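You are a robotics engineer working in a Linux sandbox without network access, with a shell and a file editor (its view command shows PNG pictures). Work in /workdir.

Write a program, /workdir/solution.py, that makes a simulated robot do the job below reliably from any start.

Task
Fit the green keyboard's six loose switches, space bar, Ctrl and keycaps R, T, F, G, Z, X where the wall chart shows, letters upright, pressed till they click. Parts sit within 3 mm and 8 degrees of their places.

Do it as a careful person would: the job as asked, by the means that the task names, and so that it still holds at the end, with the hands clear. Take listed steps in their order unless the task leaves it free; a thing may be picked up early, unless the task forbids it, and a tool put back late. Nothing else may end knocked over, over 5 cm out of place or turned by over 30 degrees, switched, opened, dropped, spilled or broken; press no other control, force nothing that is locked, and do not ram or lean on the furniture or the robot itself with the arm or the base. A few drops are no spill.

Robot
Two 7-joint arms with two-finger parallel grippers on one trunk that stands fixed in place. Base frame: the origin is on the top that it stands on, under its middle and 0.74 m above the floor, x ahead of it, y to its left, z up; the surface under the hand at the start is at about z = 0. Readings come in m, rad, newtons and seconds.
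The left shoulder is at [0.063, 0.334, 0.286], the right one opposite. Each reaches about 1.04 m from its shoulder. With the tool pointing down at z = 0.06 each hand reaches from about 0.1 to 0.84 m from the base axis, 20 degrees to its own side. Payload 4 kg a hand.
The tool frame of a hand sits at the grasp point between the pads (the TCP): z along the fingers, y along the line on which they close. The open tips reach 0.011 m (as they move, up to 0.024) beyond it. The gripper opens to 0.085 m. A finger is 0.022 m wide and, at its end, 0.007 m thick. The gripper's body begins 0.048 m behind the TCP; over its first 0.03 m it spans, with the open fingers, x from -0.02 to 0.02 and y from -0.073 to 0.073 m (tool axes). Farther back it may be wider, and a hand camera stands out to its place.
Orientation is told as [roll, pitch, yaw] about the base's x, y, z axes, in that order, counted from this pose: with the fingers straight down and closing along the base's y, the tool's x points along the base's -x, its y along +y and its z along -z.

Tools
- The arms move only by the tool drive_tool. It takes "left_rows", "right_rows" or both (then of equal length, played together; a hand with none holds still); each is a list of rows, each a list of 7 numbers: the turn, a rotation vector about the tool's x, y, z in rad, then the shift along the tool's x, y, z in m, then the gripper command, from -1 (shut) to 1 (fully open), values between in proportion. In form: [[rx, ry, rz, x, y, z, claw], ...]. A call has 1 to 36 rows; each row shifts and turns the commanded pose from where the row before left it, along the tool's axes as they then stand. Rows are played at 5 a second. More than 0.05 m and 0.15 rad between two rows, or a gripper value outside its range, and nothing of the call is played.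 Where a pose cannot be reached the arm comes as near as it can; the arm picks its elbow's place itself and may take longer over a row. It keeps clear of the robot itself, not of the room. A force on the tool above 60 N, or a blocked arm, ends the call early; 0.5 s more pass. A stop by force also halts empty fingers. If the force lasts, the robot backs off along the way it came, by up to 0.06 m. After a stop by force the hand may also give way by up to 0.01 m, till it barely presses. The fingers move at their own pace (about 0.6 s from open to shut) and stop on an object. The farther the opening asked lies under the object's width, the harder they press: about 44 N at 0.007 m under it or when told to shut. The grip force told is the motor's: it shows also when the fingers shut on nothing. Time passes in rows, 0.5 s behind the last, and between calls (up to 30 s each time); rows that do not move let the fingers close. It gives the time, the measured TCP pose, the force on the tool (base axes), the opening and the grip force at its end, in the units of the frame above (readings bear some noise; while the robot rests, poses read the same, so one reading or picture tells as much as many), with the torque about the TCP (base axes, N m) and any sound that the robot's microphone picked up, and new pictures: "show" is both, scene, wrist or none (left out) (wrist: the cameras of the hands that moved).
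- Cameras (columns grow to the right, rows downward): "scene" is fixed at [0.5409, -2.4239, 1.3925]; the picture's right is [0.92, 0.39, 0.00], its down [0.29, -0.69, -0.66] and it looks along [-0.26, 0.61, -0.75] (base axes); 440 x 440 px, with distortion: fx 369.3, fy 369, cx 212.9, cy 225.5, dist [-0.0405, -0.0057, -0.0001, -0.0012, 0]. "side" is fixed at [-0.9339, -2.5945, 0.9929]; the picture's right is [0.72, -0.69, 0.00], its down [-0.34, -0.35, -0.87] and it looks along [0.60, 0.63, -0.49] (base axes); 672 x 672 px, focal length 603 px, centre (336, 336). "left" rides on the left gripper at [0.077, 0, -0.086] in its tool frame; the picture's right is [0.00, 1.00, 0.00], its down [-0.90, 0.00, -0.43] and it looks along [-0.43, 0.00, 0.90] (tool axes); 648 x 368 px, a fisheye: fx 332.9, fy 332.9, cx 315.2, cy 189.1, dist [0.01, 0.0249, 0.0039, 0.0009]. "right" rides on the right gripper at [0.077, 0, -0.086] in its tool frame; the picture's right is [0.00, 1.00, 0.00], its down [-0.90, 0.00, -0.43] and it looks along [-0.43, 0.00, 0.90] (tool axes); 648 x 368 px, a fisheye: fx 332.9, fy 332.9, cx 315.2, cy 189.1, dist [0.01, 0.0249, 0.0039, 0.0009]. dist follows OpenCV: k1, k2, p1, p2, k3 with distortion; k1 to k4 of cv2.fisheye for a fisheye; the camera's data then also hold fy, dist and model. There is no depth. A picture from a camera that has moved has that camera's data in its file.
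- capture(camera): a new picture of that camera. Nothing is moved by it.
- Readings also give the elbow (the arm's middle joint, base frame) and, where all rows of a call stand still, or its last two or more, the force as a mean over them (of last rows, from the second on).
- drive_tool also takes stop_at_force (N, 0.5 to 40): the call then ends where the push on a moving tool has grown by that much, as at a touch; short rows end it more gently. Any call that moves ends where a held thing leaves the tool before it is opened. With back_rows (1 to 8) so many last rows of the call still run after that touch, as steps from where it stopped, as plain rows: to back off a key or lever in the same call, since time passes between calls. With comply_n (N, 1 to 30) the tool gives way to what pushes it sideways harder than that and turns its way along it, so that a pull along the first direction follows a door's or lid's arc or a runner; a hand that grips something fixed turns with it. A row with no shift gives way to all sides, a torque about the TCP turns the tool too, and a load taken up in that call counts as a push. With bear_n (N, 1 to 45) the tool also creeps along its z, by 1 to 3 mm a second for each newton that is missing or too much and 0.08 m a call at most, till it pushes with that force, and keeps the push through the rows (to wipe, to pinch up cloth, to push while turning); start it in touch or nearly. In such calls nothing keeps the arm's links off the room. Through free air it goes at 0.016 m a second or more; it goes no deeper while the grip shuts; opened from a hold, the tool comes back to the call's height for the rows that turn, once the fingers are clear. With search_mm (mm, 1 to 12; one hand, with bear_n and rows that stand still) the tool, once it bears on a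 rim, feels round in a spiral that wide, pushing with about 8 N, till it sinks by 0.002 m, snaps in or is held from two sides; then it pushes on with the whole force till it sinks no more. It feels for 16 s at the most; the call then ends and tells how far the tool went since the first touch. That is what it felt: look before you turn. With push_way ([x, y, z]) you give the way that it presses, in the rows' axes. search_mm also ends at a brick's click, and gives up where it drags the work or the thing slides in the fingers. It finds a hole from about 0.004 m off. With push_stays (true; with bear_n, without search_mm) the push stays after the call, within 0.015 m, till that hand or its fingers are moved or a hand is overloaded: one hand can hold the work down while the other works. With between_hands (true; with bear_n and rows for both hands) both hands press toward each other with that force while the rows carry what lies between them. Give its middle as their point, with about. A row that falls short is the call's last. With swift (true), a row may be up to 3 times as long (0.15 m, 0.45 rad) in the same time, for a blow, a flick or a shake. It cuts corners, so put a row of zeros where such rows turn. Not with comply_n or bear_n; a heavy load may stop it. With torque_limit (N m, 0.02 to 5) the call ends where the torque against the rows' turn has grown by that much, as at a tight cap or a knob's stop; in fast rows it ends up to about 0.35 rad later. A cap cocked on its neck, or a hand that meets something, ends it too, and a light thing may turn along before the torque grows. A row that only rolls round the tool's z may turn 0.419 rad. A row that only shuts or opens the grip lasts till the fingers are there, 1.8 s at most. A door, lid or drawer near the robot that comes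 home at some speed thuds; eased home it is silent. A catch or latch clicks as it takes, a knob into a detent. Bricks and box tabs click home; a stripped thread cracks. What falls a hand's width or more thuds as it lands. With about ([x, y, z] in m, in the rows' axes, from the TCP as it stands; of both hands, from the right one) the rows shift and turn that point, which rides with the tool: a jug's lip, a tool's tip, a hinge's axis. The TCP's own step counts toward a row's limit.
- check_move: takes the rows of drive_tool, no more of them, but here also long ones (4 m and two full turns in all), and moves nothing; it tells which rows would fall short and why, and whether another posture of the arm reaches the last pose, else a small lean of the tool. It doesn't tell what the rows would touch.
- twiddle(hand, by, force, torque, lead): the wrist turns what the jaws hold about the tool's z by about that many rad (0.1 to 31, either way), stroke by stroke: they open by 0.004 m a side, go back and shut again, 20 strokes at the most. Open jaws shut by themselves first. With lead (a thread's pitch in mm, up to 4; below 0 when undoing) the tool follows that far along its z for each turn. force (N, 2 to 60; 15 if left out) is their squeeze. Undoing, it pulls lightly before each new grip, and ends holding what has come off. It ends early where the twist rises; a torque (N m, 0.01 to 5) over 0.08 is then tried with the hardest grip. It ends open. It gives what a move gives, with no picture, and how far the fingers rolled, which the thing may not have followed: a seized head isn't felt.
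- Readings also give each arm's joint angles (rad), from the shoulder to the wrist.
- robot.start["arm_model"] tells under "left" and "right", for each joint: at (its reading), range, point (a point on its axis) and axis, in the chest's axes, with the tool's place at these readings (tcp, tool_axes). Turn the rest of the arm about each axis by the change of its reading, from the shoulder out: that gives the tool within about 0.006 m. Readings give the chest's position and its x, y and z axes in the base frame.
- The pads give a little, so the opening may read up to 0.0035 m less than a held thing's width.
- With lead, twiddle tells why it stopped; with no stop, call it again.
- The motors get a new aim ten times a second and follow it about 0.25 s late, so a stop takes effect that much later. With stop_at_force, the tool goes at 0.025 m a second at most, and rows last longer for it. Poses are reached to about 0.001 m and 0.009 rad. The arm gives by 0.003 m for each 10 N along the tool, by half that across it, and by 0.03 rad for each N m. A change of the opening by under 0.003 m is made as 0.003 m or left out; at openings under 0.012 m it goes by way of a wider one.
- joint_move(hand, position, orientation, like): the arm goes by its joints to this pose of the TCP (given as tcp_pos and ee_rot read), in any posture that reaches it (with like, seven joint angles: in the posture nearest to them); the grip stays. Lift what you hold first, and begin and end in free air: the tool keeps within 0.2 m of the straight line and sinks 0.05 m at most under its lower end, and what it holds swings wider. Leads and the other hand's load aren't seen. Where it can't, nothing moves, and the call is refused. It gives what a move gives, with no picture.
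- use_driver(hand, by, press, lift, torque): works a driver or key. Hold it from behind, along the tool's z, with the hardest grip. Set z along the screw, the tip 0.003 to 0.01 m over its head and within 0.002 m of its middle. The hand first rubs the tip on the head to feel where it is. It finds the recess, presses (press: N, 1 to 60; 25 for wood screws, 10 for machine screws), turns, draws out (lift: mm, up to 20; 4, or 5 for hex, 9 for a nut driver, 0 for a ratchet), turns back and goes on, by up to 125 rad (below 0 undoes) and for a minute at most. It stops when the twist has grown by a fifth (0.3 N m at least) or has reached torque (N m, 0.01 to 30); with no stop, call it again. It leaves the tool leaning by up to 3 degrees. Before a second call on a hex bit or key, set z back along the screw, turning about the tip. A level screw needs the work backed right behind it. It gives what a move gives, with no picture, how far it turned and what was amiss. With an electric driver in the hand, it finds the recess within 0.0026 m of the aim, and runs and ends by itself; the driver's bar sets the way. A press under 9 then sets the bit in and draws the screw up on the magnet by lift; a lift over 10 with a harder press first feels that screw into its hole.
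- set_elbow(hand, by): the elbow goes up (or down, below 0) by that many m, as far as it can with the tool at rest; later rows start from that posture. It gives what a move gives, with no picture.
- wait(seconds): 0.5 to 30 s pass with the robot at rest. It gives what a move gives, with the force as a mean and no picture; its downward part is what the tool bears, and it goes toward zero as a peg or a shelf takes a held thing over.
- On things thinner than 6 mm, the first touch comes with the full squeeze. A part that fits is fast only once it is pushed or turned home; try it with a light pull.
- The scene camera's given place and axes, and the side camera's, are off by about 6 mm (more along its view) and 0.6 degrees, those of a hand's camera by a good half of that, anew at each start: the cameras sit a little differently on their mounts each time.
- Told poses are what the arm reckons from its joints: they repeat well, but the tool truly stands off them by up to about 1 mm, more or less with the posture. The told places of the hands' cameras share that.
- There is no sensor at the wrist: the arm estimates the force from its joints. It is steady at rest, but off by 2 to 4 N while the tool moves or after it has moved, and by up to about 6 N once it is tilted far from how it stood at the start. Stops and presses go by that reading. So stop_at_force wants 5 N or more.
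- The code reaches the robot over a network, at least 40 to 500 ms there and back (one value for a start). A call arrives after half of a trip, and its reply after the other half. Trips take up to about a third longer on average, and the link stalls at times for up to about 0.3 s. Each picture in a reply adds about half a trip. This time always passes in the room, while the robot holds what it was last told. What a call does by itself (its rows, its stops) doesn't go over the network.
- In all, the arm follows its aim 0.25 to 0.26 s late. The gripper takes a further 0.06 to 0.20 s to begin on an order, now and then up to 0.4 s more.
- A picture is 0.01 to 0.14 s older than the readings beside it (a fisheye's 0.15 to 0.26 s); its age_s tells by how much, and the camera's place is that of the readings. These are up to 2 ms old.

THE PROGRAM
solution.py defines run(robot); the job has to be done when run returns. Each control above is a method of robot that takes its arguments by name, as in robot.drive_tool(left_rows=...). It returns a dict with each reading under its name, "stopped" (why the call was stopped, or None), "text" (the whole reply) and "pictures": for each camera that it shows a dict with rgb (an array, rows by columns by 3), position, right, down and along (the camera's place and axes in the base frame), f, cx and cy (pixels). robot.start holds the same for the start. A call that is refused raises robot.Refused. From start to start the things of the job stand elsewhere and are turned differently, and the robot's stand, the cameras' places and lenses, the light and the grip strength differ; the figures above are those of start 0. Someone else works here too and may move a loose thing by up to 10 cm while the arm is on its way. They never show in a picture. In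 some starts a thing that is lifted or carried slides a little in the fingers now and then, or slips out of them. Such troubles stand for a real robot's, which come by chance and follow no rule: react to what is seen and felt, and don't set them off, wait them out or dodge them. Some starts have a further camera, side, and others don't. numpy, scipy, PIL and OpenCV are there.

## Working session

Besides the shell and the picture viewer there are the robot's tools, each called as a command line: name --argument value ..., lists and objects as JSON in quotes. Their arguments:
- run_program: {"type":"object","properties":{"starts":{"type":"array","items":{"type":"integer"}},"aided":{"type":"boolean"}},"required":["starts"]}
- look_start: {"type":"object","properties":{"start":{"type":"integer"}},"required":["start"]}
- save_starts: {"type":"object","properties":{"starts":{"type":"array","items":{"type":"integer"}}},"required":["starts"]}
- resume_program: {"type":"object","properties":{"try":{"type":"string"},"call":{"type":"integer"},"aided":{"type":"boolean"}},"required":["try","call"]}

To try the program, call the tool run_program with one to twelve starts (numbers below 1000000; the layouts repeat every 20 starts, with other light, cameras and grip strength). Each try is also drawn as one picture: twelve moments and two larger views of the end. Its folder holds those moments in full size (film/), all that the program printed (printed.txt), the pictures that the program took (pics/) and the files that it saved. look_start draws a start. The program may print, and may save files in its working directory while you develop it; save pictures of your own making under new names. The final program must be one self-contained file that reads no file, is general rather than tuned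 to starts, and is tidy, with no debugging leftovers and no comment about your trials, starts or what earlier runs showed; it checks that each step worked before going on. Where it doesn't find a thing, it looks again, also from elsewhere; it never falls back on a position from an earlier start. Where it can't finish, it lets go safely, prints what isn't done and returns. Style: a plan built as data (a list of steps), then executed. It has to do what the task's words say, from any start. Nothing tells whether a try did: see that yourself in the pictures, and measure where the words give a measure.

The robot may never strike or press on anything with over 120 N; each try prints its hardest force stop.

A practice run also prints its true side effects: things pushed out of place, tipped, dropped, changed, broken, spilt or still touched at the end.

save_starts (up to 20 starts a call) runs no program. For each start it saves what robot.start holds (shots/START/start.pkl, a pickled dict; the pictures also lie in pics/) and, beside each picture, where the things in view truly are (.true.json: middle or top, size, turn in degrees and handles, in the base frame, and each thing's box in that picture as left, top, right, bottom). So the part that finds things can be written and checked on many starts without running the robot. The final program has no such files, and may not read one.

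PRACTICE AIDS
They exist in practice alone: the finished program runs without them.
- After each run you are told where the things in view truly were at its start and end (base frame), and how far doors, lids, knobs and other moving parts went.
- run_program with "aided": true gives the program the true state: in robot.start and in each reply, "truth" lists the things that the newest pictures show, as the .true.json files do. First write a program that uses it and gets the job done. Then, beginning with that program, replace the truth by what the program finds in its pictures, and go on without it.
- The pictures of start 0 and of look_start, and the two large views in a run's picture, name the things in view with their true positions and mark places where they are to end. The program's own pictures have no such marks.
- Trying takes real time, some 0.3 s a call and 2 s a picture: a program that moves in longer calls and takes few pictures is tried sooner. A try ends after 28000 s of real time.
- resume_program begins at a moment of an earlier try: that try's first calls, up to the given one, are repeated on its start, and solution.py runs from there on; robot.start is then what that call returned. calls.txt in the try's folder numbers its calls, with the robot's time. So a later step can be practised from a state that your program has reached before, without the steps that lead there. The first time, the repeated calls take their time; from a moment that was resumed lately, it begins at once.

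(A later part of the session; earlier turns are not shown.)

```bash
cd /workdir; sed -n 1,380p src/f_job.py
```

```text
# ---------------------------------------------------------------- the job

CHART_POSES = ((0.44, 0.06, 0.39), (0.44, -0.06, 0.42), (0.44, 0.18, 0.36), (0.36, 0.06, 0.44))
TABLE_PLACES = ((0.41, -0.2), (0.25, -0.2))  # of the fingertips, to see the table to the right of the keyboard
SURVEYS = ((*TABLE_PLACES, (0.25, 0.17), (0.41, 0.17)),
           ((0.45, 0.08), (0.33, 0.22), (0.2, 0.1), (0.33, 0.0), (0.21, -0.12), (0.34, -0.22), (0.47, -0.12)))
SURVEY_HEIGHT = 0.16
EMPTY_SOCKETS = np.array([0, -0.09, 0])      # their middle, in the keyboard's frame
# Over the empty sockets: the fingertips' place, and their yaw.
CALIBRATION_POSES = (((0.04, -0.03, 0.08), 0), ((0, 0, 0.03), 0.5), ((0, 0, 0.03), -0.8),
                     ((0, 0, 0.03), -2.0), ((0, 0, 0.03), -3.0))
OVERHEAD = np.array([55 * MM, 0, 0])         # from a point to the fingertips, with the camera above the point
# Where the shut fingers press, in mm from a key's middle, to stay off its neighbours.
PRESS_ASIDE = {"Home": (0, 1), "R": (2, 0), "T": (2, 0), "F": (-2, 0), "G": (-2, 0), "Z": (-2, 0), "X": (0, -2)}
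TAPS = 16
ROLLS = 8


def face_of(kind):
    return "switch" if kind in COLOURS else kind


@dataclass
class Hold:
    """A part in the jaws: its pose relative to the hand."""
    kind: str
    top: np.ndarray
    yaw: float


@dataclass(eq=False)
class Errand:
    """A part that is to go onto a key, and how far it has come."""
    kind: str
    key: str
    tries: int = 0
    presses: int = 0
    lifted: bool = False
    placed: bool = False
    place: np.ndarray = None                 # where it was last known to be, once touched
    before: list = field(default_factory=list)        # views of its way, from before it was carried
    left: list = field(default_factory=list)          # places that it was taken from or sought at in vain
    quarters: list = field(default_factory=list)      # turns of the hand that it has been grasped with

    def __str__(self):
        return f"{self.kind} switch on {self.key}" if self.kind in COLOURS else f"{self.key} keycap"


class Job:
    def __init__(self, robot):
        self.robot, self.arm = robot, Arm(robot, "right")
        self.keyboard = Keyboard()
        self.chart, self.tints = {}, None
        self.loose, self.trays = [], []      # parts that stand upright on the table or in a tray; the trays
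        self.errand = None
        self.taken_at = None                 # the grasp with which the jaws took what they hold
        self.hold = None
        self.surveys = cycle(SURVEYS)

    # ------------------------------------------------------------ getting ready

    def park_left_hand(self):
        left = Arm(self.robot, "left")
        left.set_jaws(0)
        yaw = 1.0 + 0.4 * left.read("joint angles")[6]
        left.play(left.rows(np.array([0.3, left.tip[1], 0.33])) + left.rows(np.array([0.2, 0.6, 0.33]), yaw))

    def read_chart(self):
        self.arm.set_jaws(0)
        for place in CHART_POSES:
            self.chart = read_chart(self.arm.look(self.arm.rows(np.array(place), (0, -1.4, 0))), self.keyboard.sockets)
            if self.chart:
                return
        raise Trouble("the wall chart is not made out")

    def survey(self, places):
        self.arm.set_jaws(0)
        return [self.arm.look(self.arm.travel(at_height(place, SURVEY_HEIGHT), 0, SURVEY_HEIGHT)) for place in places]

    def find_keyboard(self, views):
        """Find the keyboard in some views, then look at it from above; gives that view."""
        arm, keyboard = self.arm, self.keyboard
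        _, centre, yaw = keyboard.match(views, np.array([0.3, 0.05, 0]), 0.25, np.arange(-0.6, 0.61, 0.06))
        view = arm.look(arm.travel(centre + spin(yaw) @ [0.03, 0, 0.13], yaw))
        score, centre, yaw = keyboard.match([view], centre, 0.05, yaw + np.arange(-5, 6) * 0.02)
        note('kb', score, mm(centre), yaw)  # dbg
        if score < 0.12:
            raise Trouble("the keyboard is not found")
        keyboard.centre, keyboard.yaw = centre, yaw
        return view

    def study_table(self):
        """Find the keyboard, calibrate the camera on it, and note the loose parts and their trays."""
        arm, keyboard = self.arm, self.keyboard
        overview = self.survey(next(self.surveys))
        self.tints = table_tints(overview)
        views = [self.find_keyboard(overview)]
        views += [arm.look(arm.rows(keyboard.to_base(EMPTY_SOCKETS + place), keyboard.yaw + yaw))
                  for place, yaw in CALIBRATION_POSES]
        if keyboard.match(views[-3:], keyboard.centre, 10 * MM, [keyboard.yaw])[0] < 0.1:
            raise Trouble("the keyboard is no longer where it was")
        plate = keyboard.to_base(EMPTY_SOCKETS + 9 * MM * UP)
        arm.play(arm.travel(plate, keyboard.yaw, plate[2] + 0.02))
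        height = self.touch(at_height(plate, PLATE))
        if abs(height - PLATE) > 1.9 * MM:
            raise Trouble("the keyboard's plate is not felt where it was seen")
        keyboard.centre = at_height(keyboard.centre, height)
        arm.mount_error = calibrate(views, keyboard)
        note('cal', mm(arm.mount_error), mm(keyboard.centre, 2), keyboard.yaw); np.save('cal.npy', [*arm.mount_error, *keyboard.centre, keyboard.yaw])  # dbg
        self.note_parts([view.correct(arm.mount_error) for view in overview])
        for part, view in product(self.loose, overview):
            known = any(apart(part.top, tray.top) < 0.06 for tray in self.trays)
            if not known and part.kind not in ("Space", "Ctrl") and view.shows(part.top):
                self.note_tray(view, part.top)
        note('trays', [mm(t.top, 0) for t in self.trays])  # dbg

    # ------------------------------------------------------------ finding parts

    def note_parts(self, views):
        seen = []
        for view in views:
            seen += spot_small_parts(view, 14 * MM, lambda point: not self.keyboard.covers(point), self.tints)
            seen += spot_green_parts(view, KEYCAP.height, self.keyboard, self.tints)
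        self.loose = []
        for part in sorted(seen, key=lambda part: -part.score):
            if all(apart(part.top, other.top) > 9 * MM for other in self.loose):
                self.loose.append(part)
        note('loose', ' '.join(part.kind for part in self.loose))  # dbg

    def note_tray(self, view, point):
        tray = find_tray(view, point)
        if tray:
            self.trays = [tray] + [other for other in self.trays if apart(other.top, tray.top) > 0.11]
        return tray

    def look_down_on(self, point, facing=0.0, lowest=SAFE_HEIGHT):
        """A close view with the camera above a point."""
        self.arm.set_jaws(9 * MM)
        for height, yaw in product(lowest + np.array([0, 0.03, 0.07, 0.13]), facing - np.array([0, 0.6, 1.2])):
            tip = at_height(point + spin(yaw) @ OVERHEAD, height)
            if within_reach(tip, yaw) and tip[0] > 0.17:
                return self.arm.look(self.arm.travel(tip, yaw, height))
        raise Trouble("the camera cannot be brought over the part")

    def look_at(self, part):
        """The space bar only fits into a close view when it lies about crosswise in it."""
        facing = wrap(part.yaw + 1, np.pi) - 1
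        return self.look_down_on(part.top, facing if part.kind == "Space" and facing < -0.7 else 0.0)

    def recognise(self, view, part, reach, within=0.6):
        """The same part in another view, or None."""
        if part.kind == "Space":
            found = fit_outline(view, part, greenness, (reach, 2 * MM, 1.5 * MM))
        else:
            found = identify(view, part.top, [face_of(part.kind)], reach, part.yaw, within)
        return found if is_sure(found) else None

    def find(self, kind):
        """Look closely at a loose part of a kind, searching the table anew if need be; gives it and the view."""
        near = 0 * UP if self.errand.place is None else self.errand.place
        for attempt in range(3):
            if attempt:
                self.note_parts(self.survey(next(self.surveys)))
            alike = [part for part in self.loose if face_of(part.kind) == face_of(kind)]
            for guess in sorted(alike, key=lambda part: (part.kind != kind, apart(part.top, near))):
                view = self.look_at(guess)
                part = self.recognise(view, guess, 5 * MM)
                note(' seen', guess.kind, part and (part.kind, round(part.score, 2)))  # dbg
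                self.loose = [other for other in self.loose if other is not guess] + [part] * bool(part)
                if part and part.kind == kind:
                    return part, view
        raise Trouble(f"no loose {kind} is to be seen")

    def surroundings(self, view, point):
        """Boxes for what is under and near a point, and the yaw of the tray or keyboard there."""
        tray = None if self.keyboard.covers(point) else self.note_tray(view, point)
        near = spot_small_parts(view, 14 * MM, lambda other: 9 * MM < apart(other, point) < 0.06
                                and not self.keyboard.covers(other), self.tints)
        near += [part for part in self.loose if part.kind in ("Space", "Ctrl") and 9 * MM < apart(part.top, point)]
        boxes = [box for other in near for box in part_box(other)] + [Box(0 * UP, 0, (9, 9))]
        boxes += [box for other in self.trays if apart(other.top, point) < 0.11 for box in tray_boxes(other)]
        if self.keyboard.covers(point, 0.04):
            boxes += keyboard_boxes(self.keyboard, point)
        return boxes, (tray or self.keyboard).yaw

    def bare_spot(self, kind, near, suits):
        """A place on the table with room for a part and the fingers around it."""
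        views = self.survey(TABLE_PLACES)
        self.errand.before += views
        points = patch(np.array([0.32, -0.18, 0]), 0, 0.27, 0.19, 2 * MM)
        radii = np.array([72, 66] if kind == "Space" else [60, 40]) * MM
        for picky, radius in product((True, False), radii):
            for spot in sorted(bare_spots(views, points, radius, self.tints), key=lambda spot: apart(spot, near)):
                if apart(spot, SHOULDER) > 0.28 and (suits(spot) or not picky):
                    return spot
        raise Trouble("there is no bare place on the table")

    # ------------------------------------------------------------ picking up

    def grasp_yaws(self, part):
        """Yaws of the hand that suit both the part and its key, with costs; one that was tried costs more."""
        quarters = {"Space": (-1, 1, -3), "Ctrl": (-1, -2, 0, -3)}.get(part.kind, (0, -1, -2, -3))
        key, yaws = self.keyboard.key(self.errand.key), []
        for quarter in quarters:
            turn = quarter * np.pi / 2
            if wrist_allows(key, self.keyboard.yaw + turn) or part.kind == "Space":
                cost = 1.5 * len(yaws) + 2.5 * self.errand.quarters.count(quarter % 4)
                yaws += [(yaw, cost) for yaw in wrap(part.yaw + turn) - np.array([0, 2 * np.pi])
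                         if wrist_allows(part.top, yaw)]
        if not yaws:
            raise Trouble(f"the wrist cannot turn to the {part.kind}")
        return sorted(yaws, key=lambda option: option[1])[:3]

    def touch(self, top):
        """Feel for the height of a top with the fingertips."""
        self.arm.move(top + 2.5 * MM * UP, step=0.01, rest=0)
        self.arm.move(top - 2.5 * MM * UP, step=2 * MM)
        return self.arm.tip[2]

    def note_way(self, part, view):
        """Look along the way that a part is going to be carried, to know it should the part fall."""
        errand = self.errand
        if not errand.left or apart(part.top, errand.left[0]) > 0.03:
            end = self.keyboard.to_base(np.array([-0.055, KEYS[errand.key][1], 0]))
            count = int(np.ceil(np.linalg.norm((end - part.top)[:2] / [0.11, 0.2])))
            errand.left = [part.top]
            errand.before = [view] + [self.look_down_on(point, lowest=0.09)
                                      for point in np.linspace(end, part.top, count, endpoint=False)]

    def pick_up(self):
        arm, kind = self.arm, self.errand.kind
        part, view = self.find(kind)
        if not within_reach(part.top, bearing(part.top) - np.pi):
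            self.fetch(part, view)
            part, view = self.find(kind)
        self.note_way(part, view)
        boxes, square = self.surroundings(view, part.top)
        part.top = view.on_level(part.top, ground(part.top, boxes) + SHAPES[kind].height)
        if kind in COLOURS:
            part.yaw = square + wrap(part.yaw - square, np.pi / 2)
        poses = plan_grasp(part, self.grasp_yaws(part), boxes, square)
        yaw = poses[0].turn[0] - part.yaw
        self.errand.quarters.append(round(yaw / (np.pi / 2)) % 4)
        view = arm.look(arm.travel(part.top + 30 * MM * UP, poses[0].turn[0]))
        again = self.recognise(view, part, 3 * MM) if kind != "Space" else part
        if not again:
            raise Trouble(f"the {kind} is no longer where it was")
        height = self.touch(again.top)
        if abs(height - part.top[2]) > 1.9 * MM:
            note(' felt', mm(height - part.top[2]))  # dbg
            raise Trouble(f"the {kind} is not felt where it was seen")
        shift = (view.on_level(again.top, height) if kind != "Space" else at_height(part.top, height)) - part.top
        note(' pick', kind, 'seen-shift', mm(shift), 'turn', np.degrees(poses[0].turn - [part.yaw, 0, 0]).round(), 'clear', mm([pose.clearance(boxes) for pose in poses]))  # dbg
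        poses = [replace(pose, tip=pose.tip + shift, top=pose.top + shift) for pose in poses]
        self.take_over(part)
        self.close_on(poses)
        self.hold = Hold(kind, arm.axes.T @ (poses[-1].top - arm.tip), -yaw)
        arm.move(poses[-1].tip + 8 * MM * UP, step=4 * MM, rest=0)

    def take_over(self, part):
        """From here on the part may be moved."""
        self.loose = [other for other in self.loose if other is not part]
        self.errand.place = part.top

    def close_on(self, poses):
        """Go in through the poses of a grasp and squeeze; checks that the part is between the jaws."""
        arm, entry, grasp = self.arm, poses[0], poses[-1]
        start = entry.tip - (entry.top[2] - entry.tip[2] + 3 * MM) * attitude(*entry.turn)[:, 2]
        arm.move(start + 2 * MM * UP, rest=0)
        arm.set_jaws(entry.opening)
        arm.move(start + 2 * MM * UP, entry.turn, rest=2)
        arm.settle(start)
        clear = arm.lower_to(entry.tip)
        note('  in', mm(arm.axes.T @ (arm.tip - entry.tip)), arm.read("contact_force")[2])  # dbg
        if not clear:
            raise Trouble("something is in the fingers' way")
        if arm.tip[2] > entry.tip[2] + 0.15 * MM:
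            arm.ease()
            note('  eased', mm(arm.axes.T @ (arm.tip - entry.tip)), arm.read("contact_force")[2])  # dbg
        arm.jaws(entry.opening - 3 * MM, 2)
        if grasp is not entry:
            self.draw_clear(entry, grasp)
        arm.jaws(grasp.width - 3 * MM, 3)
        note('  shut', mm(arm.axes.T @ (arm.tip - grasp.tip)), mm(arm.opening), arm.read("grip_force"))  # dbg
        if abs(arm.opening - grasp.width) > 1.5 * MM or not arm.grips():
            raise Trouble("the jaws did not close on the part")
        self.taken_at, self.errand.lifted = grasp, True
        self.errand.left.append(grasp.top)

    def draw_clear(self, entry, grasp):
        """Slide a caged part away from a wall, and let the fingers down its sides."""
        arm = self.arm
        over = at_height(grasp.tip, max(arm.aim[2] - arm.trim[2], entry.tip[2]))
        arm.move(over, [grasp.turn[0], *entry.turn[1:]], step=MM, rest=0)
        self.errand.place = grasp.top
        for _ in range(2):
            arm.move(over, grasp.turn, rest=0)
            reached = arm.lower_to(grasp.tip)
            note('  in2', mm(arm.axes.T @ (arm.tip - grasp.tip)), arm.read("contact_force")[2], mm(arm.opening))  # dbg
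            if reached:
                return
            arm.move(over, rest=0)
            arm.jaws(grasp.opening)          # the part may be wedged between the jaws
        raise Trouble("something is in the fingers' way")

    # ------------------------------------------------------------ moving parts about on the table

    def grab(self, grasp, height=SAFE_HEIGHT):
        """Take hold of something whose place and width are only roughly known, and lift it a little."""
        arm = self.arm
        arm.set_jaws(grasp.opening)
        above = at_height(grasp.tip, max(grasp.tip[2], grasp.top[2]) + 10 * MM)
        arm.play(arm.travel(above, grasp.turn, max(height, above[2])), 0)
        arm.settle(above, tolerance=0.6 * MM)
        arm.feel_down(grasp.tip[2])
        held = arm.squeeze()
        note('  grab', mm(arm.tip - grasp.tip), np.degrees(grasp.turn).round(), mm(grasp.opening), mm(arm.opening), held)  # dbg
        if not held:
            raise Trouble("the jaws closed on nothing")
        self.taken_at, self.errand.lifted = replace(grasp, tip=arm.tip), True
        arm.move(arm.aim + 6 * MM * UP, step=4 * MM, rest=0)

    def set_down(self, tip, turn, height=SAFE_HEIGHT):
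        """Let what the jaws hold down until it rests; `tip` is as low as the fingertips may go."""
        arm = self.arm
        above = at_height(tip, min(height, tip[2] + 16 * MM))
        arm.play(arm.travel(above, turn, height), 0)
        arm.settle(above, tolerance=MM)
        arm.feel_down(tip[2])
        note('  down', mm(arm.tip - tip), arm.grips())  # dbg
        self.let_go(5 * MM)

    def let_go(self, spare=4 * MM):
        self.errand.place, self.taken_at = self.arm.tip, None
        self.arm.jaws(self.arm.opening + spare)
        self.arm.move(self.arm.aim + 12 * MM * UP, step=5 * MM, rest=0)

    def fetch(self, part, view):
        """Move a part from near the shoulder, where the hand has to lean, to where it can come straight down."""
        errand = self.errand
        grasp = plan_fetch(part, 0.1 + 0.1 * errand.tries)
        lead = grasp.tip - at_height(part.top, 0)
        errand.before, errand.left = [view], [part.top]
        spot = self.bare_spot(part.kind, part.top, lambda spot: within_reach(spot + lead, grasp.turn))
        note(' fetch', mm(part.top), np.degrees(grasp.turn).round(), mm(spot))  # dbg
        self.take_over(part)
        self.grab(grasp)
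        self.set_down(spot + lead, grasp.turn, grasp.tip[2] + 16 * MM)
        self.loose.append(replace(part, top=at_height(spot, part.top[2])))

    def is_upright(self, view, part):
        """Whether a recognised part is the right way up, for those that look much the same in a mirror.

        A bevel does not show in the hand's shadow, hence the second view.
        """
        if part.kind not in ("T", "X", "Ctrl", "Space") or not self.errand.lifted or shows_bevel(view, part):
            return True
        view = self.look_down_on(part.top, view.yaw - 1.5)
        part = self.recognise(view, part, 3 * MM)
        return bool(part) and shows_bevel(view, part)

    def stand_up(self, spot):
        """Roll a part on the bare table over one edge after another until it stands upright; gives the part."""
        kind = self.errand.kind
        forward = bearing(spot) - 1.25       # the yaw at which the wrist can lean farthest
        onward = forward - np.pi / 2         # where a roll leaves the side that lay below
        for _ in range(ROLLS):
            view = self.look_down_on(spot, lowest=0.09 if kind == "Space" else SAFE_HEIGHT)
            middle, yaw, oblong, pale_side = lump_on_table(view, spot, self.tints)
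            self.errand.place = top = view.on_level(middle, SHAPES[kind].height)
            part = self.recognise(view, Part(kind, top, yaw), 5 * MM, np.pi)
            other = identify(view, top, LETTERS, 5 * MM)
            part = part or (other if is_sure(other) else None)
            note('  lump', mm(middle), round(yaw, 2), mm(oblong), round(pale_side, 2), part and (part.kind, round(part.score, 2)), T(self, spot))  # dbg
            if part and self.is_upright(view, part):
                return part
            if kind == "Space":
                break
```

```bash
cd /workdir; sed -n 380,700p src/f_job.py
```

```text
                break
            if kind in COLOURS:
                heading = pale_side + wrap(yaw - pale_side, np.pi / 2)
            else:
                heading = onward + wrap(yaw - onward, np.pi if oblong > 3 * MM else np.pi / 2)
            yaw = onward + wrap(heading - onward, np.pi)
            leaned = np.array([forward, LEANS[1], 0])
            self.grab(Grasp(at_height(middle, 2 * MM), full_turn(yaw), top, 0, 32 * MM), 25 * MM)
            self.set_down(at_height(spot, 2 * MM), forward - np.pi * (np.cos(yaw - heading) < 0), 8 * MM)
            self.grab(Grasp(leaned_tip(spot, forward, LEANS[1]), leaned, top, 0, 28 * MM), 32 * MM)
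            self.set_down(leaned_tip(spot, onward, LEANS[0]), [onward, LEANS[0], 0], 20 * MM)
        raise Trouble(f"the {kind} does not come to stand upright")

    # ------------------------------------------------------------ getting a fallen part back

    def likeliest_change(self):
        """Look again along the part's way; gives a guess of the part from what has changed there."""
        errand, guesses = self.errand, []
        views = sorted(errand.before, key=lambda view: apart(view.place + 0.03 * spin(view.yaw)[:, 0], errand.place))
        for count, before in enumerate(views):
            if count >= 2 and any(guess.score > 0.25 for guess in guesses):
                break
            self.arm.set_jaws(9 * MM)
            after = self.arm.look(self.arm.travel(before.tip, before.yaw, before.tip[2]))
            for guess in changed_spots(before, after, errand.kind):
                under = ground(patch(guess.top, 0, 5 * MM, 5 * MM, MM), keyboard_boxes(self.keyboard, guess.top)).max()
                guess.top = after.on_level(guess.top, under + 8 * MM)
                others = errand.left + [part.top for part in self.loose]
                strength = guess.score  # dbg
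                guess.score *= 0.55 ** sum(apart(guess.top, place) < 9 * MM for place in others)
                guess.score /= 1 + (apart(guess.top, errand.place) / 0.15) ** 2
                guess.score /= 1 + (apart(guess.top, after.place) / 0.25) ** 2
                if guess.score > 0.1: note('  change', mm(guess.top), round(guess.yaw, 2), round(strength, 2), round(guess.score, 2))  # dbg
                guesses.append(guess)
        return max((guess for guess in guesses if guess.score > 0.1), key=lambda guess: guess.score, default=None)

    def look_for(self, guess):
        """Look closely where a part may lie; gives it if its face is up (else None), whether it is fit to be
        picked up as it stands, and the boxes around it."""
        view = self.look_at(guess)
        boxes, _ = self.surroundings(view, guess.top)
        support = ground(patch(guess.top, 0, 4 * MM, 4 * MM, MM), boxes).max()
        guess.top = at_height(guess.top, support + SHAPES[guess.kind].height)
        part = self.recognise(view, guess, 7 * MM, np.pi)
        note(' astray', mm(guess.top), part and (part.kind, round(part.score, 2), mm(part.top).tolist()), T(self, guess.top))  # dbg
        known = [other.top for other in self.loose]
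        if guess.kind in COLOURS:
            known += [self.keyboard.key(name) for name in set(KEYS) - self.keyboard.sockets]
        if not part or any(apart(part.top, place) < 5 * MM for place in known):
            return None, False, boxes
        return part, not self.keyboard.covers(part.top, 12 * MM) and self.is_upright(view, part), boxes

    def retrieve(self):
        """Find a part that has been touched or dropped, and leave it standing upright off the keyboard."""
        errand = self.errand
        lost_at = errand.place
        part, ready, boxes = self.look_for(Part(errand.kind, lost_at, self.keyboard.yaw))
        guess = part or self.likeliest_change()
        if not guess:
            return
        if not part:
            part, ready, boxes = self.look_for(guess)
        if not ready or errand.tries % 4 == 3:
            self.salvage(part or guess, bool(part) or errand.kind == "Space", boxes)
            part = self.stand_up(at_height(errand.place, 0))
        self.loose.append(part)
        errand.place = part.top
        if face_of(part.kind) != face_of(errand.kind):
            errand.place = lost_at
            raise Trouble(f"that was the {part.kind}")

    def salvage(self, part, yaw_known, boxes):
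        """Take a part from wherever it lies to the bare table."""
        square = part.yaw + np.pi / 2
        yaws = np.arange(-3.3, 0.7, np.pi / 12)
        yaws += wrap(square - yaws[0], np.pi / 12)
        askew = np.abs(wrap(yaws - square, np.pi if part.kind == "Space" else np.pi / 2))
        costs = askew * (30 if yaw_known else 1) * MM + 0.3 * MM * np.abs(yaws + 1 + 0.8 * (self.errand.tries % 3 - 1))
        grasp = plan_salvage(part, boxes, [option for option in zip(yaws, costs) if option[1] < 5 * MM])
        spot = self.bare_spot(part.kind, part.top, lambda spot: apart(spot, SHOULDER) > 0.35)
        self.errand.left.append(part.top)
        self.grab(grasp)
        self.set_down(at_height(spot, 2 * MM), bearing(spot) - 1.25)

    def free_hand(self):
        """After a trouble: put back what the jaws still hold, and raise them."""
        arm, grasp, errand = self.arm, self.taken_at, self.errand
        try:
            if grasp and arm.grips():
                self.set_down(grasp.tip, grasp.turn)
                errand.place = grasp.top
        finally:
            if self.taken_at:
                errand.place, self.taken_at = arm.tip, None
                errand.placed = errand.kind not in COLOURS and apart(arm.tip, self.keyboard.key(errand.key)) < 10 * MM
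            if arm.grips():
                arm.jaws(arm.opening + 4 * MM)
            arm.move(at_height(arm.aim, max(arm.aim[2], SAFE_HEIGHT)), step=0.01, rest=0)

    # ------------------------------------------------------------ fitting

    def sight_keyboard(self, key, offset, turn):
        """Go to a pose near a key, given in the keyboard's frame, and measure the keyboard from there."""
        arm, keyboard = self.arm, self.keyboard
        marks = keyboard.socket_edges if key in self.chart else keyboard.stem_offsets
        for second_look in (False, True):
            tip = keyboard.to_base(KEYS[key] + offset)
            view = arm.look(arm.travel(tip, keyboard.yaw + turn, tip[2]))
            score, centre, _ = keyboard.match([view], keyboard.centre, 0.11, [keyboard.yaw])
            before = keyboard.centre  # dbg
            unmoved = score > 0.1 and apart(centre, keyboard.centre) < 5 * MM
            if unmoved and (keyboard.refine(view, marks) or second_look):
                note('  kb', round(score, 2), mm(keyboard.centre - before)[:2])  # dbg
                return view
            note('  kb lost', round(score, 2), mm(centre - before))  # dbg
            view = arm.look(arm.travel(keyboard.to_base(np.array([0.03, 0, 0.18])), keyboard.yaw))
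            keyboard.refine(self.find_keyboard([view]), keyboard.socket_edges)
        raise Trouble("the keyboard cannot be measured")

    def measure_hold(self, view):
        """Where a view shows the part in the jaws, and how far it falls short of showing it well."""
        hold = self.hold
        if not self.arm.grips():
            raise Trouble(f"the {hold.kind} has left the jaws")
        part = Part(hold.kind, view.tip + view.tool_axes @ hold.top, view.yaw + hold.yaw)
        if hold.kind in COLOURS:
            part, enough = fit_outline(view, part, paleness, (3 * MM, MM, MM)), 0.93
        elif hold.kind == "Space":
            part, enough = fit_outline(view, part, greenness, (4 * MM, 1.5 * MM)), 0.5
        else:
            part = identify(view, part.top, [hold.kind], 4 * MM, part.yaw, 0.3)
            enough = 0.6 if hold.kind == "Ctrl" else 0.75
        top = view.tool_axes.T @ (part.top - view.tip)
        note('  hold', mm(hold.top), mm(top), round(part.score, 2), round(wrap(part.yaw - view.yaw - hold.yaw), 3))  # dbg
        return top, max(enough - part.score, 0) + (abs(top[1]) > 1.5 * MM)

    def update_hold(self, view):
        """Measure the part in the jaws, turning the hand to the light if it lies in shadow."""
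        arm, hold, yaw = self.arm, self.hold, self.arm.turn[0]
        sightings = [self.measure_hold(view)]
        for twist in (-0.8, 0.5):
            if sightings[-1][1] and wrist_allows(arm.tip, yaw + twist):
                sightings.append(self.measure_hold(arm.look(arm.rows(arm.aim, yaw + twist))))
        top, doubt = min(sightings, key=lambda sighting: sighting[1])
        if doubt > 0.12:
            top = hold.top * [1, 0, 1]
        if hold.kind == "Space":
            top[0] = 0
        elif hold.kind not in COLOURS:
            # A keycap that has slid down looks as if it had slid away from the slanted camera; meet it half way.
            top[0] -= np.clip(top[0] - hold.top[0] - MM, 0, MM)
        hold.top = top

    def carry_height(self, key):
        """Height over the plate of the fingertips when the held part just clears what is on its way."""
        keyboard, hold = self.keyboard, self.hold
        way = np.linspace(self.arm.tip, keyboard.key(key), 30)
        over_caps = hold.kind not in COLOURS or any(
            apart(point, keyboard.key(name)) < 0.04 for point in way for name in keyboard.caps)
        return (CAP_TOP if over_caps else STEM) + 4 * MM + SHAPES[hold.kind].height + hold.top[2]

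    def bring_over(self, key):
        """Carry the part to its key; gives the way from the fingertips to the part's top."""
        arm, keyboard, hold = self.arm, self.keyboard, self.hold
        period = np.pi if hold.kind == "Space" else 2 * np.pi
        turn = wrap(-hold.yaw + period / 2 - 0.5, period) - period / 2 + 0.5
        height = self.carry_height(key)
        camera_outside = key not in self.chart and spin(turn)[:, 0] @ KEYS[key] < -5 * MM
        self.update_hold(self.sight_keyboard(key, height * UP + camera_outside * spin(turn) @ OVERHEAD, turn))
        yaw = keyboard.yaw + turn
        lead = attitude(yaw) @ hold.top
        arm.move(keyboard.key(key, height) - at_height(lead, 0), yaw, step=0.02, rest=0)
        return lead

    def tap(self, point):
        """Lift the held switch and set it down lightly at a point, coming from one side; gives where it lands."""
        arm = self.arm
        arm.play(arm.rows(at_height(arm.aim, point[2] + 1.5 * MM)) + arm.rows(point + np.array([2, 2, 2]) * MM)
                 + arm.rows(point + 1.5 * MM * UP, step=1.5 * MM) + arm.rows(point - 1.8 * MM * UP, step=1.2 * MM))
        if not arm.grips():
            raise Trouble("the switch has left the jaws")
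        return arm.tip

    def insert_switch(self, key):
        """Tap the held switch on the plate, each time where the socket most likely is, until it sinks in."""
        arm, keyboard = self.arm, self.keyboard
        for _ in range(2):
            lead = self.bring_over(key)
            tip = keyboard.key(key, SWITCH.height) - lead
            arm.move(tip + 4 * MM * UP, step=0.015, rest=0)
            beside = tip + np.array([1.5, 1.5, 0]) * MM
            landed = self.tap(beside)
            slack, plate = at_height(beside - landed, 0), landed[2]
            # A switch that meets the plate early hangs lower in the jaws, so is farther from the slanted camera.
            tip = at_height(tip + 0.65 * (plate - tip[2]) * arm.axes[:, 0], plate)
            out = [f'dz {mm(plate - beside[2])} slack {mm(slack)[:2]}']  # dbg
            places = patch(np.zeros(3), 0, 2 * MM, 2 * MM, 0.1 * MM)
            likely = 1 / (1 + (np.linalg.norm(places, axis=-1) / (0.6 * MM)) ** 2) ** 2
            for _ in range(TAPS):
                target = tip + places.reshape(-1, 3)[cv2.blur(likely, (5, 5)).argmax()]
                landed = self.tap(at_height(target + slack, plate))
                out.append(' '.join(map(str, mm(target - tip)[:2])) + '>' + ' '.join(map(str, mm(landed - tip))))  # dbg
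                if landed[2] < plate - 0.75 * MM:
                    note('  sunk', len(out) - 1, '|'.join(out))  # dbg
                    return self.let_go()
                plate = max(plate, landed[2])
                slack = np.clip(slack + 0.5 * at_height(target - landed, 0), -2.5 * MM, 2.5 * MM)
                likely[np.all(np.abs(tip + places - landed)[..., :2] < 0.25 * MM, -1)] *= 0.15
            note('  not sunk', '|'.join(out))  # dbg
        raise Trouble(f"the switch does not sink into the socket of {key}")

    def set_keycap(self, key):
        """Let the held keycap down onto its stem, the fingers staying above the keycaps around it."""
        arm, keyboard = self.arm, self.keyboard
        lead = self.bring_over(key)
        tip = keyboard.key(key, CAP_TOP + MM) - lead
        if key in LETTERS:
            tip[2] = keyboard.centre[2] + CAP_TOP + 0.7 * MM
        tip, _ = MISPLACE(self, tip, arm.turn[0])  # dbg
        arm.settle(tip + 2 * MM * UP)
        arm.move(tip, step=MM)
        note('  set', mm(arm.tip - tip), arm.read("contact_force")[2])  # dbg
        if not arm.grips():
            raise Trouble("the keycap has left the jaws")
        self.let_go()

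    def misfit(self, view, kind, key):
        """How a view shows a part to be off its key: shift and turn; None if it does not show it there."""
        keyboard = self.keyboard
        place = Part(kind, keyboard.key(key, HOUSING + MM if kind in COLOURS else CAP_TOP), keyboard.yaw)
        part = self.recognise(view, place, 4 * MM)
        note('  on key', part and (part.kind, round(part.score, 2), mm(keyboard.to_own(part.top) - KEYS[key])[:2].tolist(), float(round(np.degrees(part.yaw - place.yaw), 1))))  # dbg
        return part and (part.top - place.top, wrap(part.yaw - place.yaw))

    def inspect(self, kind, key):
        self.arm.set_jaws(0)
        return self.misfit(self.sight_keyboard(key, at_height(OVERHEAD, SAFE_HEIGHT - PLATE), 0), kind, key)

    def seat(self, kind, key):
        """Whether a part that was let go sits on its key; a keycap that sits askew is nudged into place."""
        misfit, leeway = self.inspect(kind, key), 0.6 if self.errand.presses else 1.0
        for _ in range(3):
            if kind in COLOURS or not misfit or is_within(misfit, 1.3 * MM * leeway, 6 * leeway):
                break
            if not MAY_NUDGE(self): break  # dbg
            self.nudge(kind, key, *misfit)
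            misfit = self.inspect(kind, key)
        return is_within(misfit, 2.6 * MM, 7)

    def poise(self, kind, key, shift=0 * UP, twist=0.0):
        """Bring the shut fingers over a part on its key, clear of the neighbours; gives their place and yaw."""
        arm, keyboard = self.arm, self.keyboard
        above = (STEM if kind in COLOURS else CAP_TOP) + 4 * MM
        tip = keyboard.to_base(KEYS[key] + [*np.multiply(PRESS_ASIDE.get(key, (0, 0)), MM), above])
        yaw = keyboard.yaw - np.pi / 2 * (kind in COLOURS or key in ("Space", "Ctrl", "X"))
        arm.set_jaws(0)
        arm.play(arm.travel(tip + shift + 5 * MM * UP, yaw + twist), 0)
        arm.settle(tip + shift)
        return tip, yaw

    def nudge(self, kind, key, shift, twist):
        """Slide a keycap on its stem, which is pushed only part of the way down."""
        tip, yaw = self.poise(kind, key, shift, 0.7 * twist)
        light = self.keyboard.centre[2] + CAP_TOP - 0.7 * MM
        self.arm.lower_to(at_height(tip + shift, light))
        self.arm.settle(at_height(tip, light), yaw)
        note('  nudge', mm(self.arm.tip - at_height(tip, light)), self.arm.read("contact_force"))  # dbg
        self.arm.move(tip, step=2 * MM, rest=0)

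    def press(self, kind, key):
        """Press ever harder until the part snaps in."""
        arm = self.arm
        tip, _ = self.poise(kind, key)
        seated = self.keyboard.centre[2] + (HOUSING if kind in COLOURS else CAP_TOP - 3 * MM)
        arm.heard = ""
        out = []  # dbg
        for overtravel in np.array([2, 5, 7, 9, 11, 13]) * MM:
            arm.move(at_height(tip, seated - overtravel), step=2 * MM)
            out.append((float(mm(arm.tip[2] - self.keyboard.centre[2])), float(arm.read("contact_force")[2])))  # dbg
            if "snap" in arm.heard:
                break
        note('  press', arm.heard, out)  # dbg
        arm.move(tip, step=4 * MM, rest=0)
        if "snap" not in arm.heard:
            self.errand.presses += 1
            self.errand.placed = self.errand.presses % 3 > 0
            raise Trouble(f"{key} did not click home")

    def fit(self, errand):
        """One try at fitting a part; it goes on from where the try before has left the part."""
        self.errand, kind, key = errand, errand.kind, errand.key
        note('==', kind, key, errand.tries, self.arm.reply['time'])  # dbg
        try:
            self.arm.keep_elbow_up()
            if not (errand.placed and self.seat(kind, key)):
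                errand.placed = False
                if errand.place is not None:
                    self.retrieve()
                self.pick_up()
                DROP(self)  # dbg
                (self.insert_switch if kind in COLOURS else self.set_keycap)(key)
                errand.placed, errand.place = True, self.keyboard.key(key)
                if not self.seat(kind, key):
                    raise Trouble("it does not sit on its key")
            self.press(kind, key)
        finally:
            errand.tries += 1
        (self.keyboard.sockets.discard if kind in COLOURS else self.keyboard.caps.add)(key)

    def check(self, errand):
        if not is_within(self.inspect(errand.kind, errand.key), 3 * MM, 8):
            raise Trouble("it is not seen in its place")

    def withdraw(self):
        self.arm.play(self.arm.travel(np.array([0.33, -0.12, 0.2]), -0.3))


def is_within(misfit, distance, degrees):
    return bool(misfit) and np.linalg.norm(misfit[0]) < distance and abs(misfit[1]) < np.radians(degrees)
```

```bash
cd /workdir; cat src/c_parts.py
```

```text
# ---------------------------------------------------------------- loose parts

def arc(x, y, rx, ry, start, end):
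    angles = np.radians(np.linspace(start, end, 16))
    return list(zip(x + rx * np.cos(angles), y + ry * np.sin(angles)))


# Strokes of the legends in mm from the middle of a keycap's top: to the right, upward.
LEGENDS = {
    "R": [[(-2.3, -2.1), (-2.3, 4.1), *arc(0.6, 2.55, 1.6, 1.55, 90, -90), (-2.3, 1.0)],
          [(0.3, 1.0), (2.3, -2.1)]],
    "T": [[(-2.9, 4.4), (2.7, 4.4)], [(-0.1, 4.4), (-0.1, -2.3)]],
    "F": [[(-2.0, -2.2), (-2.0, 4.3), (2.3, 4.3)], [(-2.0, 0.9), (2.1, 0.9)]],
    "G": [[*arc(-0.4, 1.1, 2.55, 2.75, 40, 310), (1.9, -0.7), (1.9, 0.75), (0.1, 0.75)]],
    "Z": [[(-2.6, 4.3), (2.1, 4.3), (-2.7, -2.0), (2.3, -2.0)]],
    "X": [[(-2.3, 4.4), (2.3, -2.0)], [(2.1, 4.4), (-2.5, -2.0)]],
    "Ctrl": [arc(-3.5, 0.1, 1.9, 2.2, 40, 320), [(0.0, 2.0), (0.0, -2.1), (0.9, -2.1)],
             [(-0.7, 1.0), (0.9, 1.0)], [(2.2, -2.2), (2.2, 1.0), (3.6, 1.0)], [(5.0, 2.7), (5.0, -2.2)]],
}
LETTERS = "RTFGZX"
COLOURS = ("red", "brown")
SWITCH_COUNT = 6
TRAY_FLOOR = 4 * MM
LETTER_SCORE = 0.82


@dataclass(frozen=True)
class Shape:
    """A part's body: half sizes (away from the typist, along the row) at its top and its foot."""
    top: tuple
    foot: tuple
    depth: float                             # from top to foot
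    height: float                            # from top to what it stands on
    grip: tuple = ()                         # least and most that the fingers reach down its side


SWITCH = Shape((HOUSING_HALF, HOUSING_HALF), (HOUSING_HALF, HOUSING_HALF), 4.2 * MM, 10.8 * MM, (2.6 * MM, 2.9 * MM))
KEYCAP = Shape((6.4 * MM, 6.4 * MM), (8.15 * MM, 8.15 * MM), 9.6 * MM, 9.6 * MM, (3.2 * MM, 4.2 * MM))
SHAPES = {**dict.fromkeys(COLOURS, SWITCH), **dict.fromkeys(LETTERS, KEYCAP),
          "Ctrl": replace(KEYCAP, top=(6.4 * MM, 8.8 * MM), foot=(8.15 * MM, 10.55 * MM), grip=(3 * MM, 6 * MM)),
          "Space": replace(KEYCAP, top=(6.4 * MM, 56.4 * MM), foot=(8.15 * MM, 58.15 * MM), grip=(3 * MM, 6 * MM)),
          "tray": Shape((39.2 * MM, 57 * MM), (36.2 * MM, 54 * MM), 18 * MM, 18 * MM)}


@dataclass
class Part:
    """A part as seen: the middle of its top, and the way that its legend's top points."""
    kind: str
    top: np.ndarray
    yaw: float
    score: float = 1.0


def is_sure(part):
    return part.score >= {"Ctrl": 0.66, "Space": 0.5, "red": 0.5, "brown": 0.5}.get(part.kind, LETTER_SCORE)


def blueness(rgb):
    return np.log(rgb[..., 2] + 6) - np.log(rgb[..., 0] + 6)


def greenness(rgb):
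    return -redness(rgb)


def paleness(rgb):
    return np.sqrt(0.5 * rgb[..., 1] + rgb[..., 2] + 4)


def unit_rows(rows):
    rows = rows - rows.mean(-1, keepdims=True)
    return rows / (np.linalg.norm(rows, axis=-1, keepdims=True) + 1e-9)


class Face:
    """The pattern on a part's top, to be matched at any place and turn."""

    STEP = 0.4 * MM
    YAWS = np.radians(np.arange(-180, 180, 6))

    def __init__(self, kind):
        size = 201                           # the drawing has ten pixels to the mm
        drawing = np.zeros((size, size), np.float32)
        if kind in LEGENDS:
            for stroke in LEGENDS[kind]:
                cv2.polylines(drawing, [np.int32(np.rint(np.array(stroke) * [10, -10])) + 100], False, 1, 11)
            drawing *= 1 if kind == "Ctrl" else -1
            self.radius = 6.8 * MM if kind == "Ctrl" else 6 * MM
        else:
            drawing[36:165, 36:165] = 1
            cv2.circle(drawing, (100, 100), 20, 0.4, -1)
            self.radius = 9 * MM
        drawing = cv2.GaussianBlur(drawing, (0, 0), 4)
        grid = patch(np.zeros(3), 0, self.radius, self.radius, self.STEP)
        self.disc = np.linalg.norm(grid, axis=-1) <= self.radius
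        self.points = grid[self.disc]

        def look(yaw):
            own = self.points @ spin(yaw)
            return ndimage.map_coordinates(drawing, 100 - own[:, :2].T / (0.1 * MM), order=1)

        self.upright = unit_rows(look(0))
        self.turned = unit_rows(np.array([look(yaw) for yaw in self.YAWS])).astype(np.float32)

    def search(self, view, point, reach, around=0.0, within=np.pi):
        """Best match near a point: (score, middle, yaw)."""
        grid = patch(point, 0, self.radius + reach, self.radius + reach, self.STEP)
        windows = np.lib.stride_tricks.sliding_window_view(paleness(view.sample(grid)), self.disc.shape)
        allowed = np.abs(wrap(self.YAWS - around)) <= within
        scores = unit_rows(windows[:, :, self.disc]) @ self.turned[allowed].T
        row, column, turn = np.unravel_index(scores.argmax(), scores.shape)
        half = len(self.disc) // 2
        return float(scores.max()), grid[row + half, column + half], self.YAWS[allowed][turn]

    def polish(self, view, point, yaw):
        def misfit(x):
            points = point + [x[0] * MM, x[1] * MM, 0] + self.points @ spin(yaw + 0.2 * x[2]).T
            return unit_rows(paleness(view.sample(points[None]))[0].astype(float)) - self.upright

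        def slopes(x):
            return np.column_stack([(misfit(x + d) - misfit(x - d)) / 0.3 for d in 0.15 * np.eye(3)])

        fit = least_squares(misfit, np.zeros(3), slopes, bounds=(-1, 1), max_nfev=8)
        return 1 - fit.cost, point + [fit.x[0] * MM, fit.x[1] * MM, 0], yaw + 0.2 * fit.x[2]


FACES = {kind: Face(kind) for kind in (*LEGENDS, "switch")}


def stem_tint(view, top):
    """How much redder the mark on a pale top is than the top, and how much darker in red."""
    around = np.median(view.sample(patch(top, 0, 5 * MM, 5 * MM, 0.5 * MM)), axis=(0, 1))
    mark = view.sample(patch(top + 2.5 * MM * UP, 0, 2.4 * MM, 2.4 * MM, 0.3 * MM)).reshape(-1, 3)
    change = np.log(mark + 4) - np.log(around + 4)
    tint = change[:, 0] - change[:, 1]
    reddest = tint >= np.percentile(tint, 80)
    return float(tint[reddest].mean()), float(-change[reddest, 0].mean())


def identify(view, point, faces, reach=3 * MM, around=0.0, within=np.pi):
    """The part whose top matches best near a point."""
    found = {face: FACES[face].search(view, point, reach, around, within) for face in faces}
    kind = max(found, key=lambda face: found[face][0])
    score, top, yaw = FACES[kind].polish(view, *found[kind][1:])
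    if kind == "switch":
        tint, darkening = stem_tint(view, top)
        kind = "red" if tint - darkening > 0.35 else "brown"
        score *= tint > 0.25 and -0.4 < darkening / tint < 2.6
    return Part(kind, top, float(yaw), float(score))


def fit_outline(view, part, feature, reaches, sides=(0, 1, 2, 3)):
    """Fit a part's pose to its silhouette; its score becomes the share of edge that agrees."""
    shape = SHAPES[part.kind]
    upper, outward = outline(*shape.top, 9)
    lower = outline(*shape.foot, 9)[0] - shape.depth * UP
    chosen = np.isin(np.arange(len(upper)) // 9, sides)
    top, yaw, score = part.top, part.yaw, 0.0
    for reach in reaches:
        eye = (view.place - top) @ spin(yaw)
        out = [((ring - eye) * outward).sum(1) / (eye[2] - ring[:, 2]) for ring in (upper, lower)]
        ring = np.where((out[0] > out[1])[:, None], upper, lower)
        points, normals = ring @ spin(yaw).T + top, outward @ spin(yaw).T
        offsets, rise = find_edges(view, points, -normals, reach, feature)
        good = chosen & (rise > 0.15 * rise[chosen].max())
        good &= view.shows(points) | (part.kind != "tray")
        if good.sum() < 6:
            return Part(part.kind, top, yaw, 0.0)
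        (dx, dy, turn, _), misfit = rigid_step(ring[good], outward[good], -offsets[good], 0.2 * MM)
        top, yaw = top + spin(yaw) @ [dx, dy, 0], yaw + turn
        score = np.sum(np.abs(misfit) < 0.6 * MM) / chosen.sum()
    return Part(part.kind, top, yaw, float(score))


def table_patch(view, z, step):
    """What a view shows of a level plane around it: points, colours, where seen."""
    height = view.place[2] - z
    middle = at_height(view.place + 0.4 * height * view.axes[:, 2], z)
    points = patch(middle, 0, 1.1 * height, 1.1 * height, step)
    return (points, *mosaic([view], points, 1.2))


def table_tints(views):
    """The table's colour, as the medians of blueness and greenness."""
    rgb = np.concatenate([view.rgb[view.free > 0] for view in views])
    return float(np.median(blueness(rgb))), float(np.median(greenness(rgb)))


def is_table(rgb, tints):
    return (blueness(rgb) < tints[0] + 0.2) & (np.abs(greenness(rgb) - tints[1]) < 0.25)


def outlines(mask, points):
    """The least rectangle around each blob of a mask: middle, yaw (across it), width and length."""
    for contour in cv2.findContours(mask, cv2.RETR_EXTERNAL, cv2.CHAIN_APPROX_NONE)[0]:
        middle, size, angle = cv2.minAreaRect(np.float32(points[contour[:, 0, 1], contour[:, 0, 0], :2] / MM))
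        yaw = np.radians(angle) + (np.pi / 2 if size[0] > size[1] else 0)
        yield np.multiply(middle, MM), yaw, min(size) * MM, max(size) * MM


def spot_small_parts(view, z, wanted, tints):
    """Switches and letter keycaps (pale tops with a dark mark) at the wanted points of a plane."""
    step = 0.7 * MM
    points, rgb, seen = table_patch(view, z, step)
    light = np.log(0.5 * rgb[..., 1] + rgb[..., 2] + 10)
    ring = np.hypot(*np.mgrid[-8:9, -8:9]) * step
    ring = ((ring > 4.2 * MM) & (ring < 5.6 * MM)).astype(np.float32)
    ring /= ring.sum()
    mark = cv2.filter2D(light, -1, ring) - cv2.GaussianBlur(light, (0, 0), 2 * MM / step)
    pale = cv2.filter2D(blueness(rgb), -1, ring) - tints[0]
    inside = cv2.erode(seen.astype(np.uint8), np.ones((17, 17), np.uint8)) > 0
    peaks = inside & (mark == ndimage.maximum_filter(mark, 11)) & (mark > 0.17) & (pale > 0.2) & (pale < 0.9)
    parts = []
    for point in filter(wanted, points[peaks]):
        part = identify(view, point, LETTERS, 2.4 * MM)
        if part.score < LETTER_SCORE:
            part = identify(view, point, ["switch"])
        if is_sure(part):
            parts.append(part)
    return parts


def spot_green_parts(view, z, keyboard, tints):
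    """The space bar and the Ctrl keycap, by their colour and size."""
    step = 0.7 * MM
    points, rgb, seen = table_patch(view, z - 3 * MM, step)
    green = cv2.GaussianBlur(greenness(rgb), (0, 0), 1.5) > tints[1] + 0.3
    green &= seen & np.any(np.abs(keyboard.to_own(points)[..., :2]) > RIM_OUTER + 4 * MM, -1)
    green = cv2.morphologyEx(green.astype(np.uint8), cv2.MORPH_CLOSE, np.ones((5, 5), np.uint8))
    green = cv2.morphologyEx(green, cv2.MORPH_OPEN, np.ones((5, 5), np.uint8))
    parts = []
    for middle, yaw, width, length in outlines(green, points):
        top = at_height(middle, z)
        if 11 < width / MM < 28 and 104 < length / MM < 130:
            parts.append(fit_outline(view, Part("Space", top, yaw), greenness, (4 * MM, 2 * MM, 1.5 * MM)))
        elif 11 < width / MM < 28 and 16 < length / MM < 32:
            parts.append(identify(view, top, ["Ctrl"], 4 * MM))
    return [part for part in parts if is_sure(part)]


def find_tray(view, point):
    """The tray that a point lies in, by its rim against the table; None if there is none."""
    step, shape = 1.0 * MM, SHAPES["tray"]
    half = np.array(shape.top)
    beyond = (np.abs(patch(np.zeros(3), 0, half[1] + 4 * MM, half[0] + 4 * MM, step)[..., :2]) - half).max(-1)
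    ring = np.float32(np.where(np.abs(beyond) < 3.5 * MM, -np.sign(beyond.round(6)), 0))
    best = (-np.inf,)
    for yaw in np.radians(np.arange(-90, 90, 3)):
        points = patch(at_height(point, shape.height), yaw, 2 * half[1], 2 * half[0], step)
        rgb, seen = mosaic([view], points)
        image = contrast(blueness(rgb), seen, 5, 0.12)
        _, score, _, (column, row) = cv2.minMaxLoc(cv2.matchTemplate(image, ring, cv2.TM_CCORR))
        if score > best[0]:
            best = (score, points[row + len(ring) // 2, column + ring.shape[1] // 2], yaw)
    tray = fit_outline(view, Part("tray", *best[1:]), blueness, (2.5 * MM, 1.5 * MM))
    rim, outward = (values @ spin(tray.yaw).T for values in outline(*half, 15))
    inside, outside = (tray.top + rim + side * 2.5 * MM * outward for side in (-1, 1))
    seen = view.shows(inside) & view.shows(outside)
    inside, outside = (blueness(view.sample(points[None]))[0][seen] for points in (inside, outside))
    return tray if seen.mean() > 0.5 and np.mean(inside > outside + 0.08) > 0.8 else None


def bare_spots(views, points, radius, tints):
    """Those points of a level grid that have nothing but the table within a radius."""
    rgb, seen = mosaic(views, points)
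    bare = seen & is_table(cv2.GaussianBlur(rgb, (0, 0), 1), tints)
    room = cv2.distanceTransform(np.pad(np.uint8(bare), 1), cv2.DIST_L2, 5)[1:-1, 1:-1]
    return points[room * apart(points[0, 0], points[0, 1]) > radius]


def lump_on_table(view, point, tints):
    """The thing on the bare table that is nearest to a point: its outline, and the way to its pale side."""
    points = patch(at_height(point, 6 * MM), 0, 65 * MM, 65 * MM, 0.5 * MM)
    rgb, seen = mosaic([view], points)
    rgb = cv2.GaussianBlur(rgb, (0, 0), 1.5)
    dark = brightness(rgb) < np.median(brightness(rgb[seen])) - 0.8
    odd = seen & (~is_table(rgb, tints) | dark & (blueness(rgb) > tints[0]))
    odd = cv2.morphologyEx(np.uint8(odd), cv2.MORPH_CLOSE, np.ones((7, 7), np.uint8))
    odd = cv2.morphologyEx(odd, cv2.MORPH_OPEN, np.ones((5, 5), np.uint8))
    lumps = [lump for lump in outlines(odd, points) if lump[2] > 7 * MM and apart(lump[0], point) < 0.04]
    if not lumps:
        raise Trouble("the part is not on the table where it was put")
    middle, yaw, width, length = min(lumps, key=lambda lump: apart(lump[0], point))
    inside = (odd > 0) & (np.linalg.norm(points[..., :2] - middle, axis=-1) < length)
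    pale = paleness(rgb[inside])
    way = (pale - pale.mean()) @ points[inside]
    return at_height(middle, 6 * MM), yaw, length - width, np.arctan2(way[1], way[0])


def shows_bevel(view, part):
    """Whether a keycap's face has its sloping sides around it; the underside bears the legend too, but is flat."""
    ring, outward = outline(*SHAPES[part.kind].top, 5)
    inner, outer = (brightness(view.sample(((ring + out * outward) @ spin(part.yaw).T + part.top).reshape(4, 5, 3)))
                    for out in (-0.9 * MM, 0.7 * MM))
    return np.abs((outer - inner).mean(1)).max() > 0.14


def change_map(before, after, step):
    """Points of a level plane, and how much lighter, bluer and greener each has become, slight shifts aside."""
    points, old, seen = table_patch(before, 18 * MM, step)
    new, seen_again = mosaic([after], points, 1.2)
    seen = ndimage.binary_erosion(seen & seen_again, iterations=4)
    old, new = (np.dstack([feature(cv2.GaussianBlur(rgb, (0, 0), 1)) for feature in (brightness, blueness, greenness)])
                for rgb in (old, new))
    old += np.median((new - old)[seen], axis=0)
    least, change = np.full(seen.shape, np.inf), np.zeros_like(new)
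    for shift in product(range(-4, 5), repeat=2):
        both = np.float32(seen & np.roll(seen, shift, (0, 1)))
        difference = (new - np.roll(old, shift, (0, 1))) * both[..., None]
        cost = cv2.blur(np.minimum(np.abs(difference[..., 0]), 0.3), (45, 45)) / (cv2.blur(both, (45, 45)) + 1e-3)
        cost += 0.002 * np.hypot(*shift)
        better = cost < least
        least[better], change[better] = cost[better], difference[better]
    return points, *change.transpose(2, 0, 1)


def changed_spots(before, after, kind):
    """Where a part may have come to lie between two views from one pose; the score tells how much changed."""
    step = 0.8 * MM
    points, lighter, bluer, greener = change_map(before, after, step)
    if kind == "Space":
        mask = cv2.morphologyEx(np.uint8(greener > 0.2), cv2.MORPH_CLOSE, np.ones((11, 11), np.uint8))
        mask = cv2.morphologyEx(mask, cv2.MORPH_OPEN, np.ones((7, 7), np.uint8))
        return [Part(kind, at_height(middle, points[0, 0, 2]), yaw, 4 * length)
                for middle, yaw, _, length in outlines(mask, points) if 0.04 < length < 0.14]
    # Shadows only darken, and they move with the arm.
    amount = np.clip(np.maximum(lighter, -0.25 * lighter) + np.abs(bluer) + np.abs(greener) - 0.1, 0, 0.6)
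    strength = cv2.GaussianBlur(amount, (0, 0), 4 * MM / step) - 0.7 * cv2.GaussianBlur(amount, (0, 0), 16 * MM / step)
    peaks = (strength == ndimage.maximum_filter(strength, 21)) & (strength > 0.14)
    return [Part(kind, point, 0.0, float(value)) for point, value in zip(points[peaks], strength[peaks])]
```

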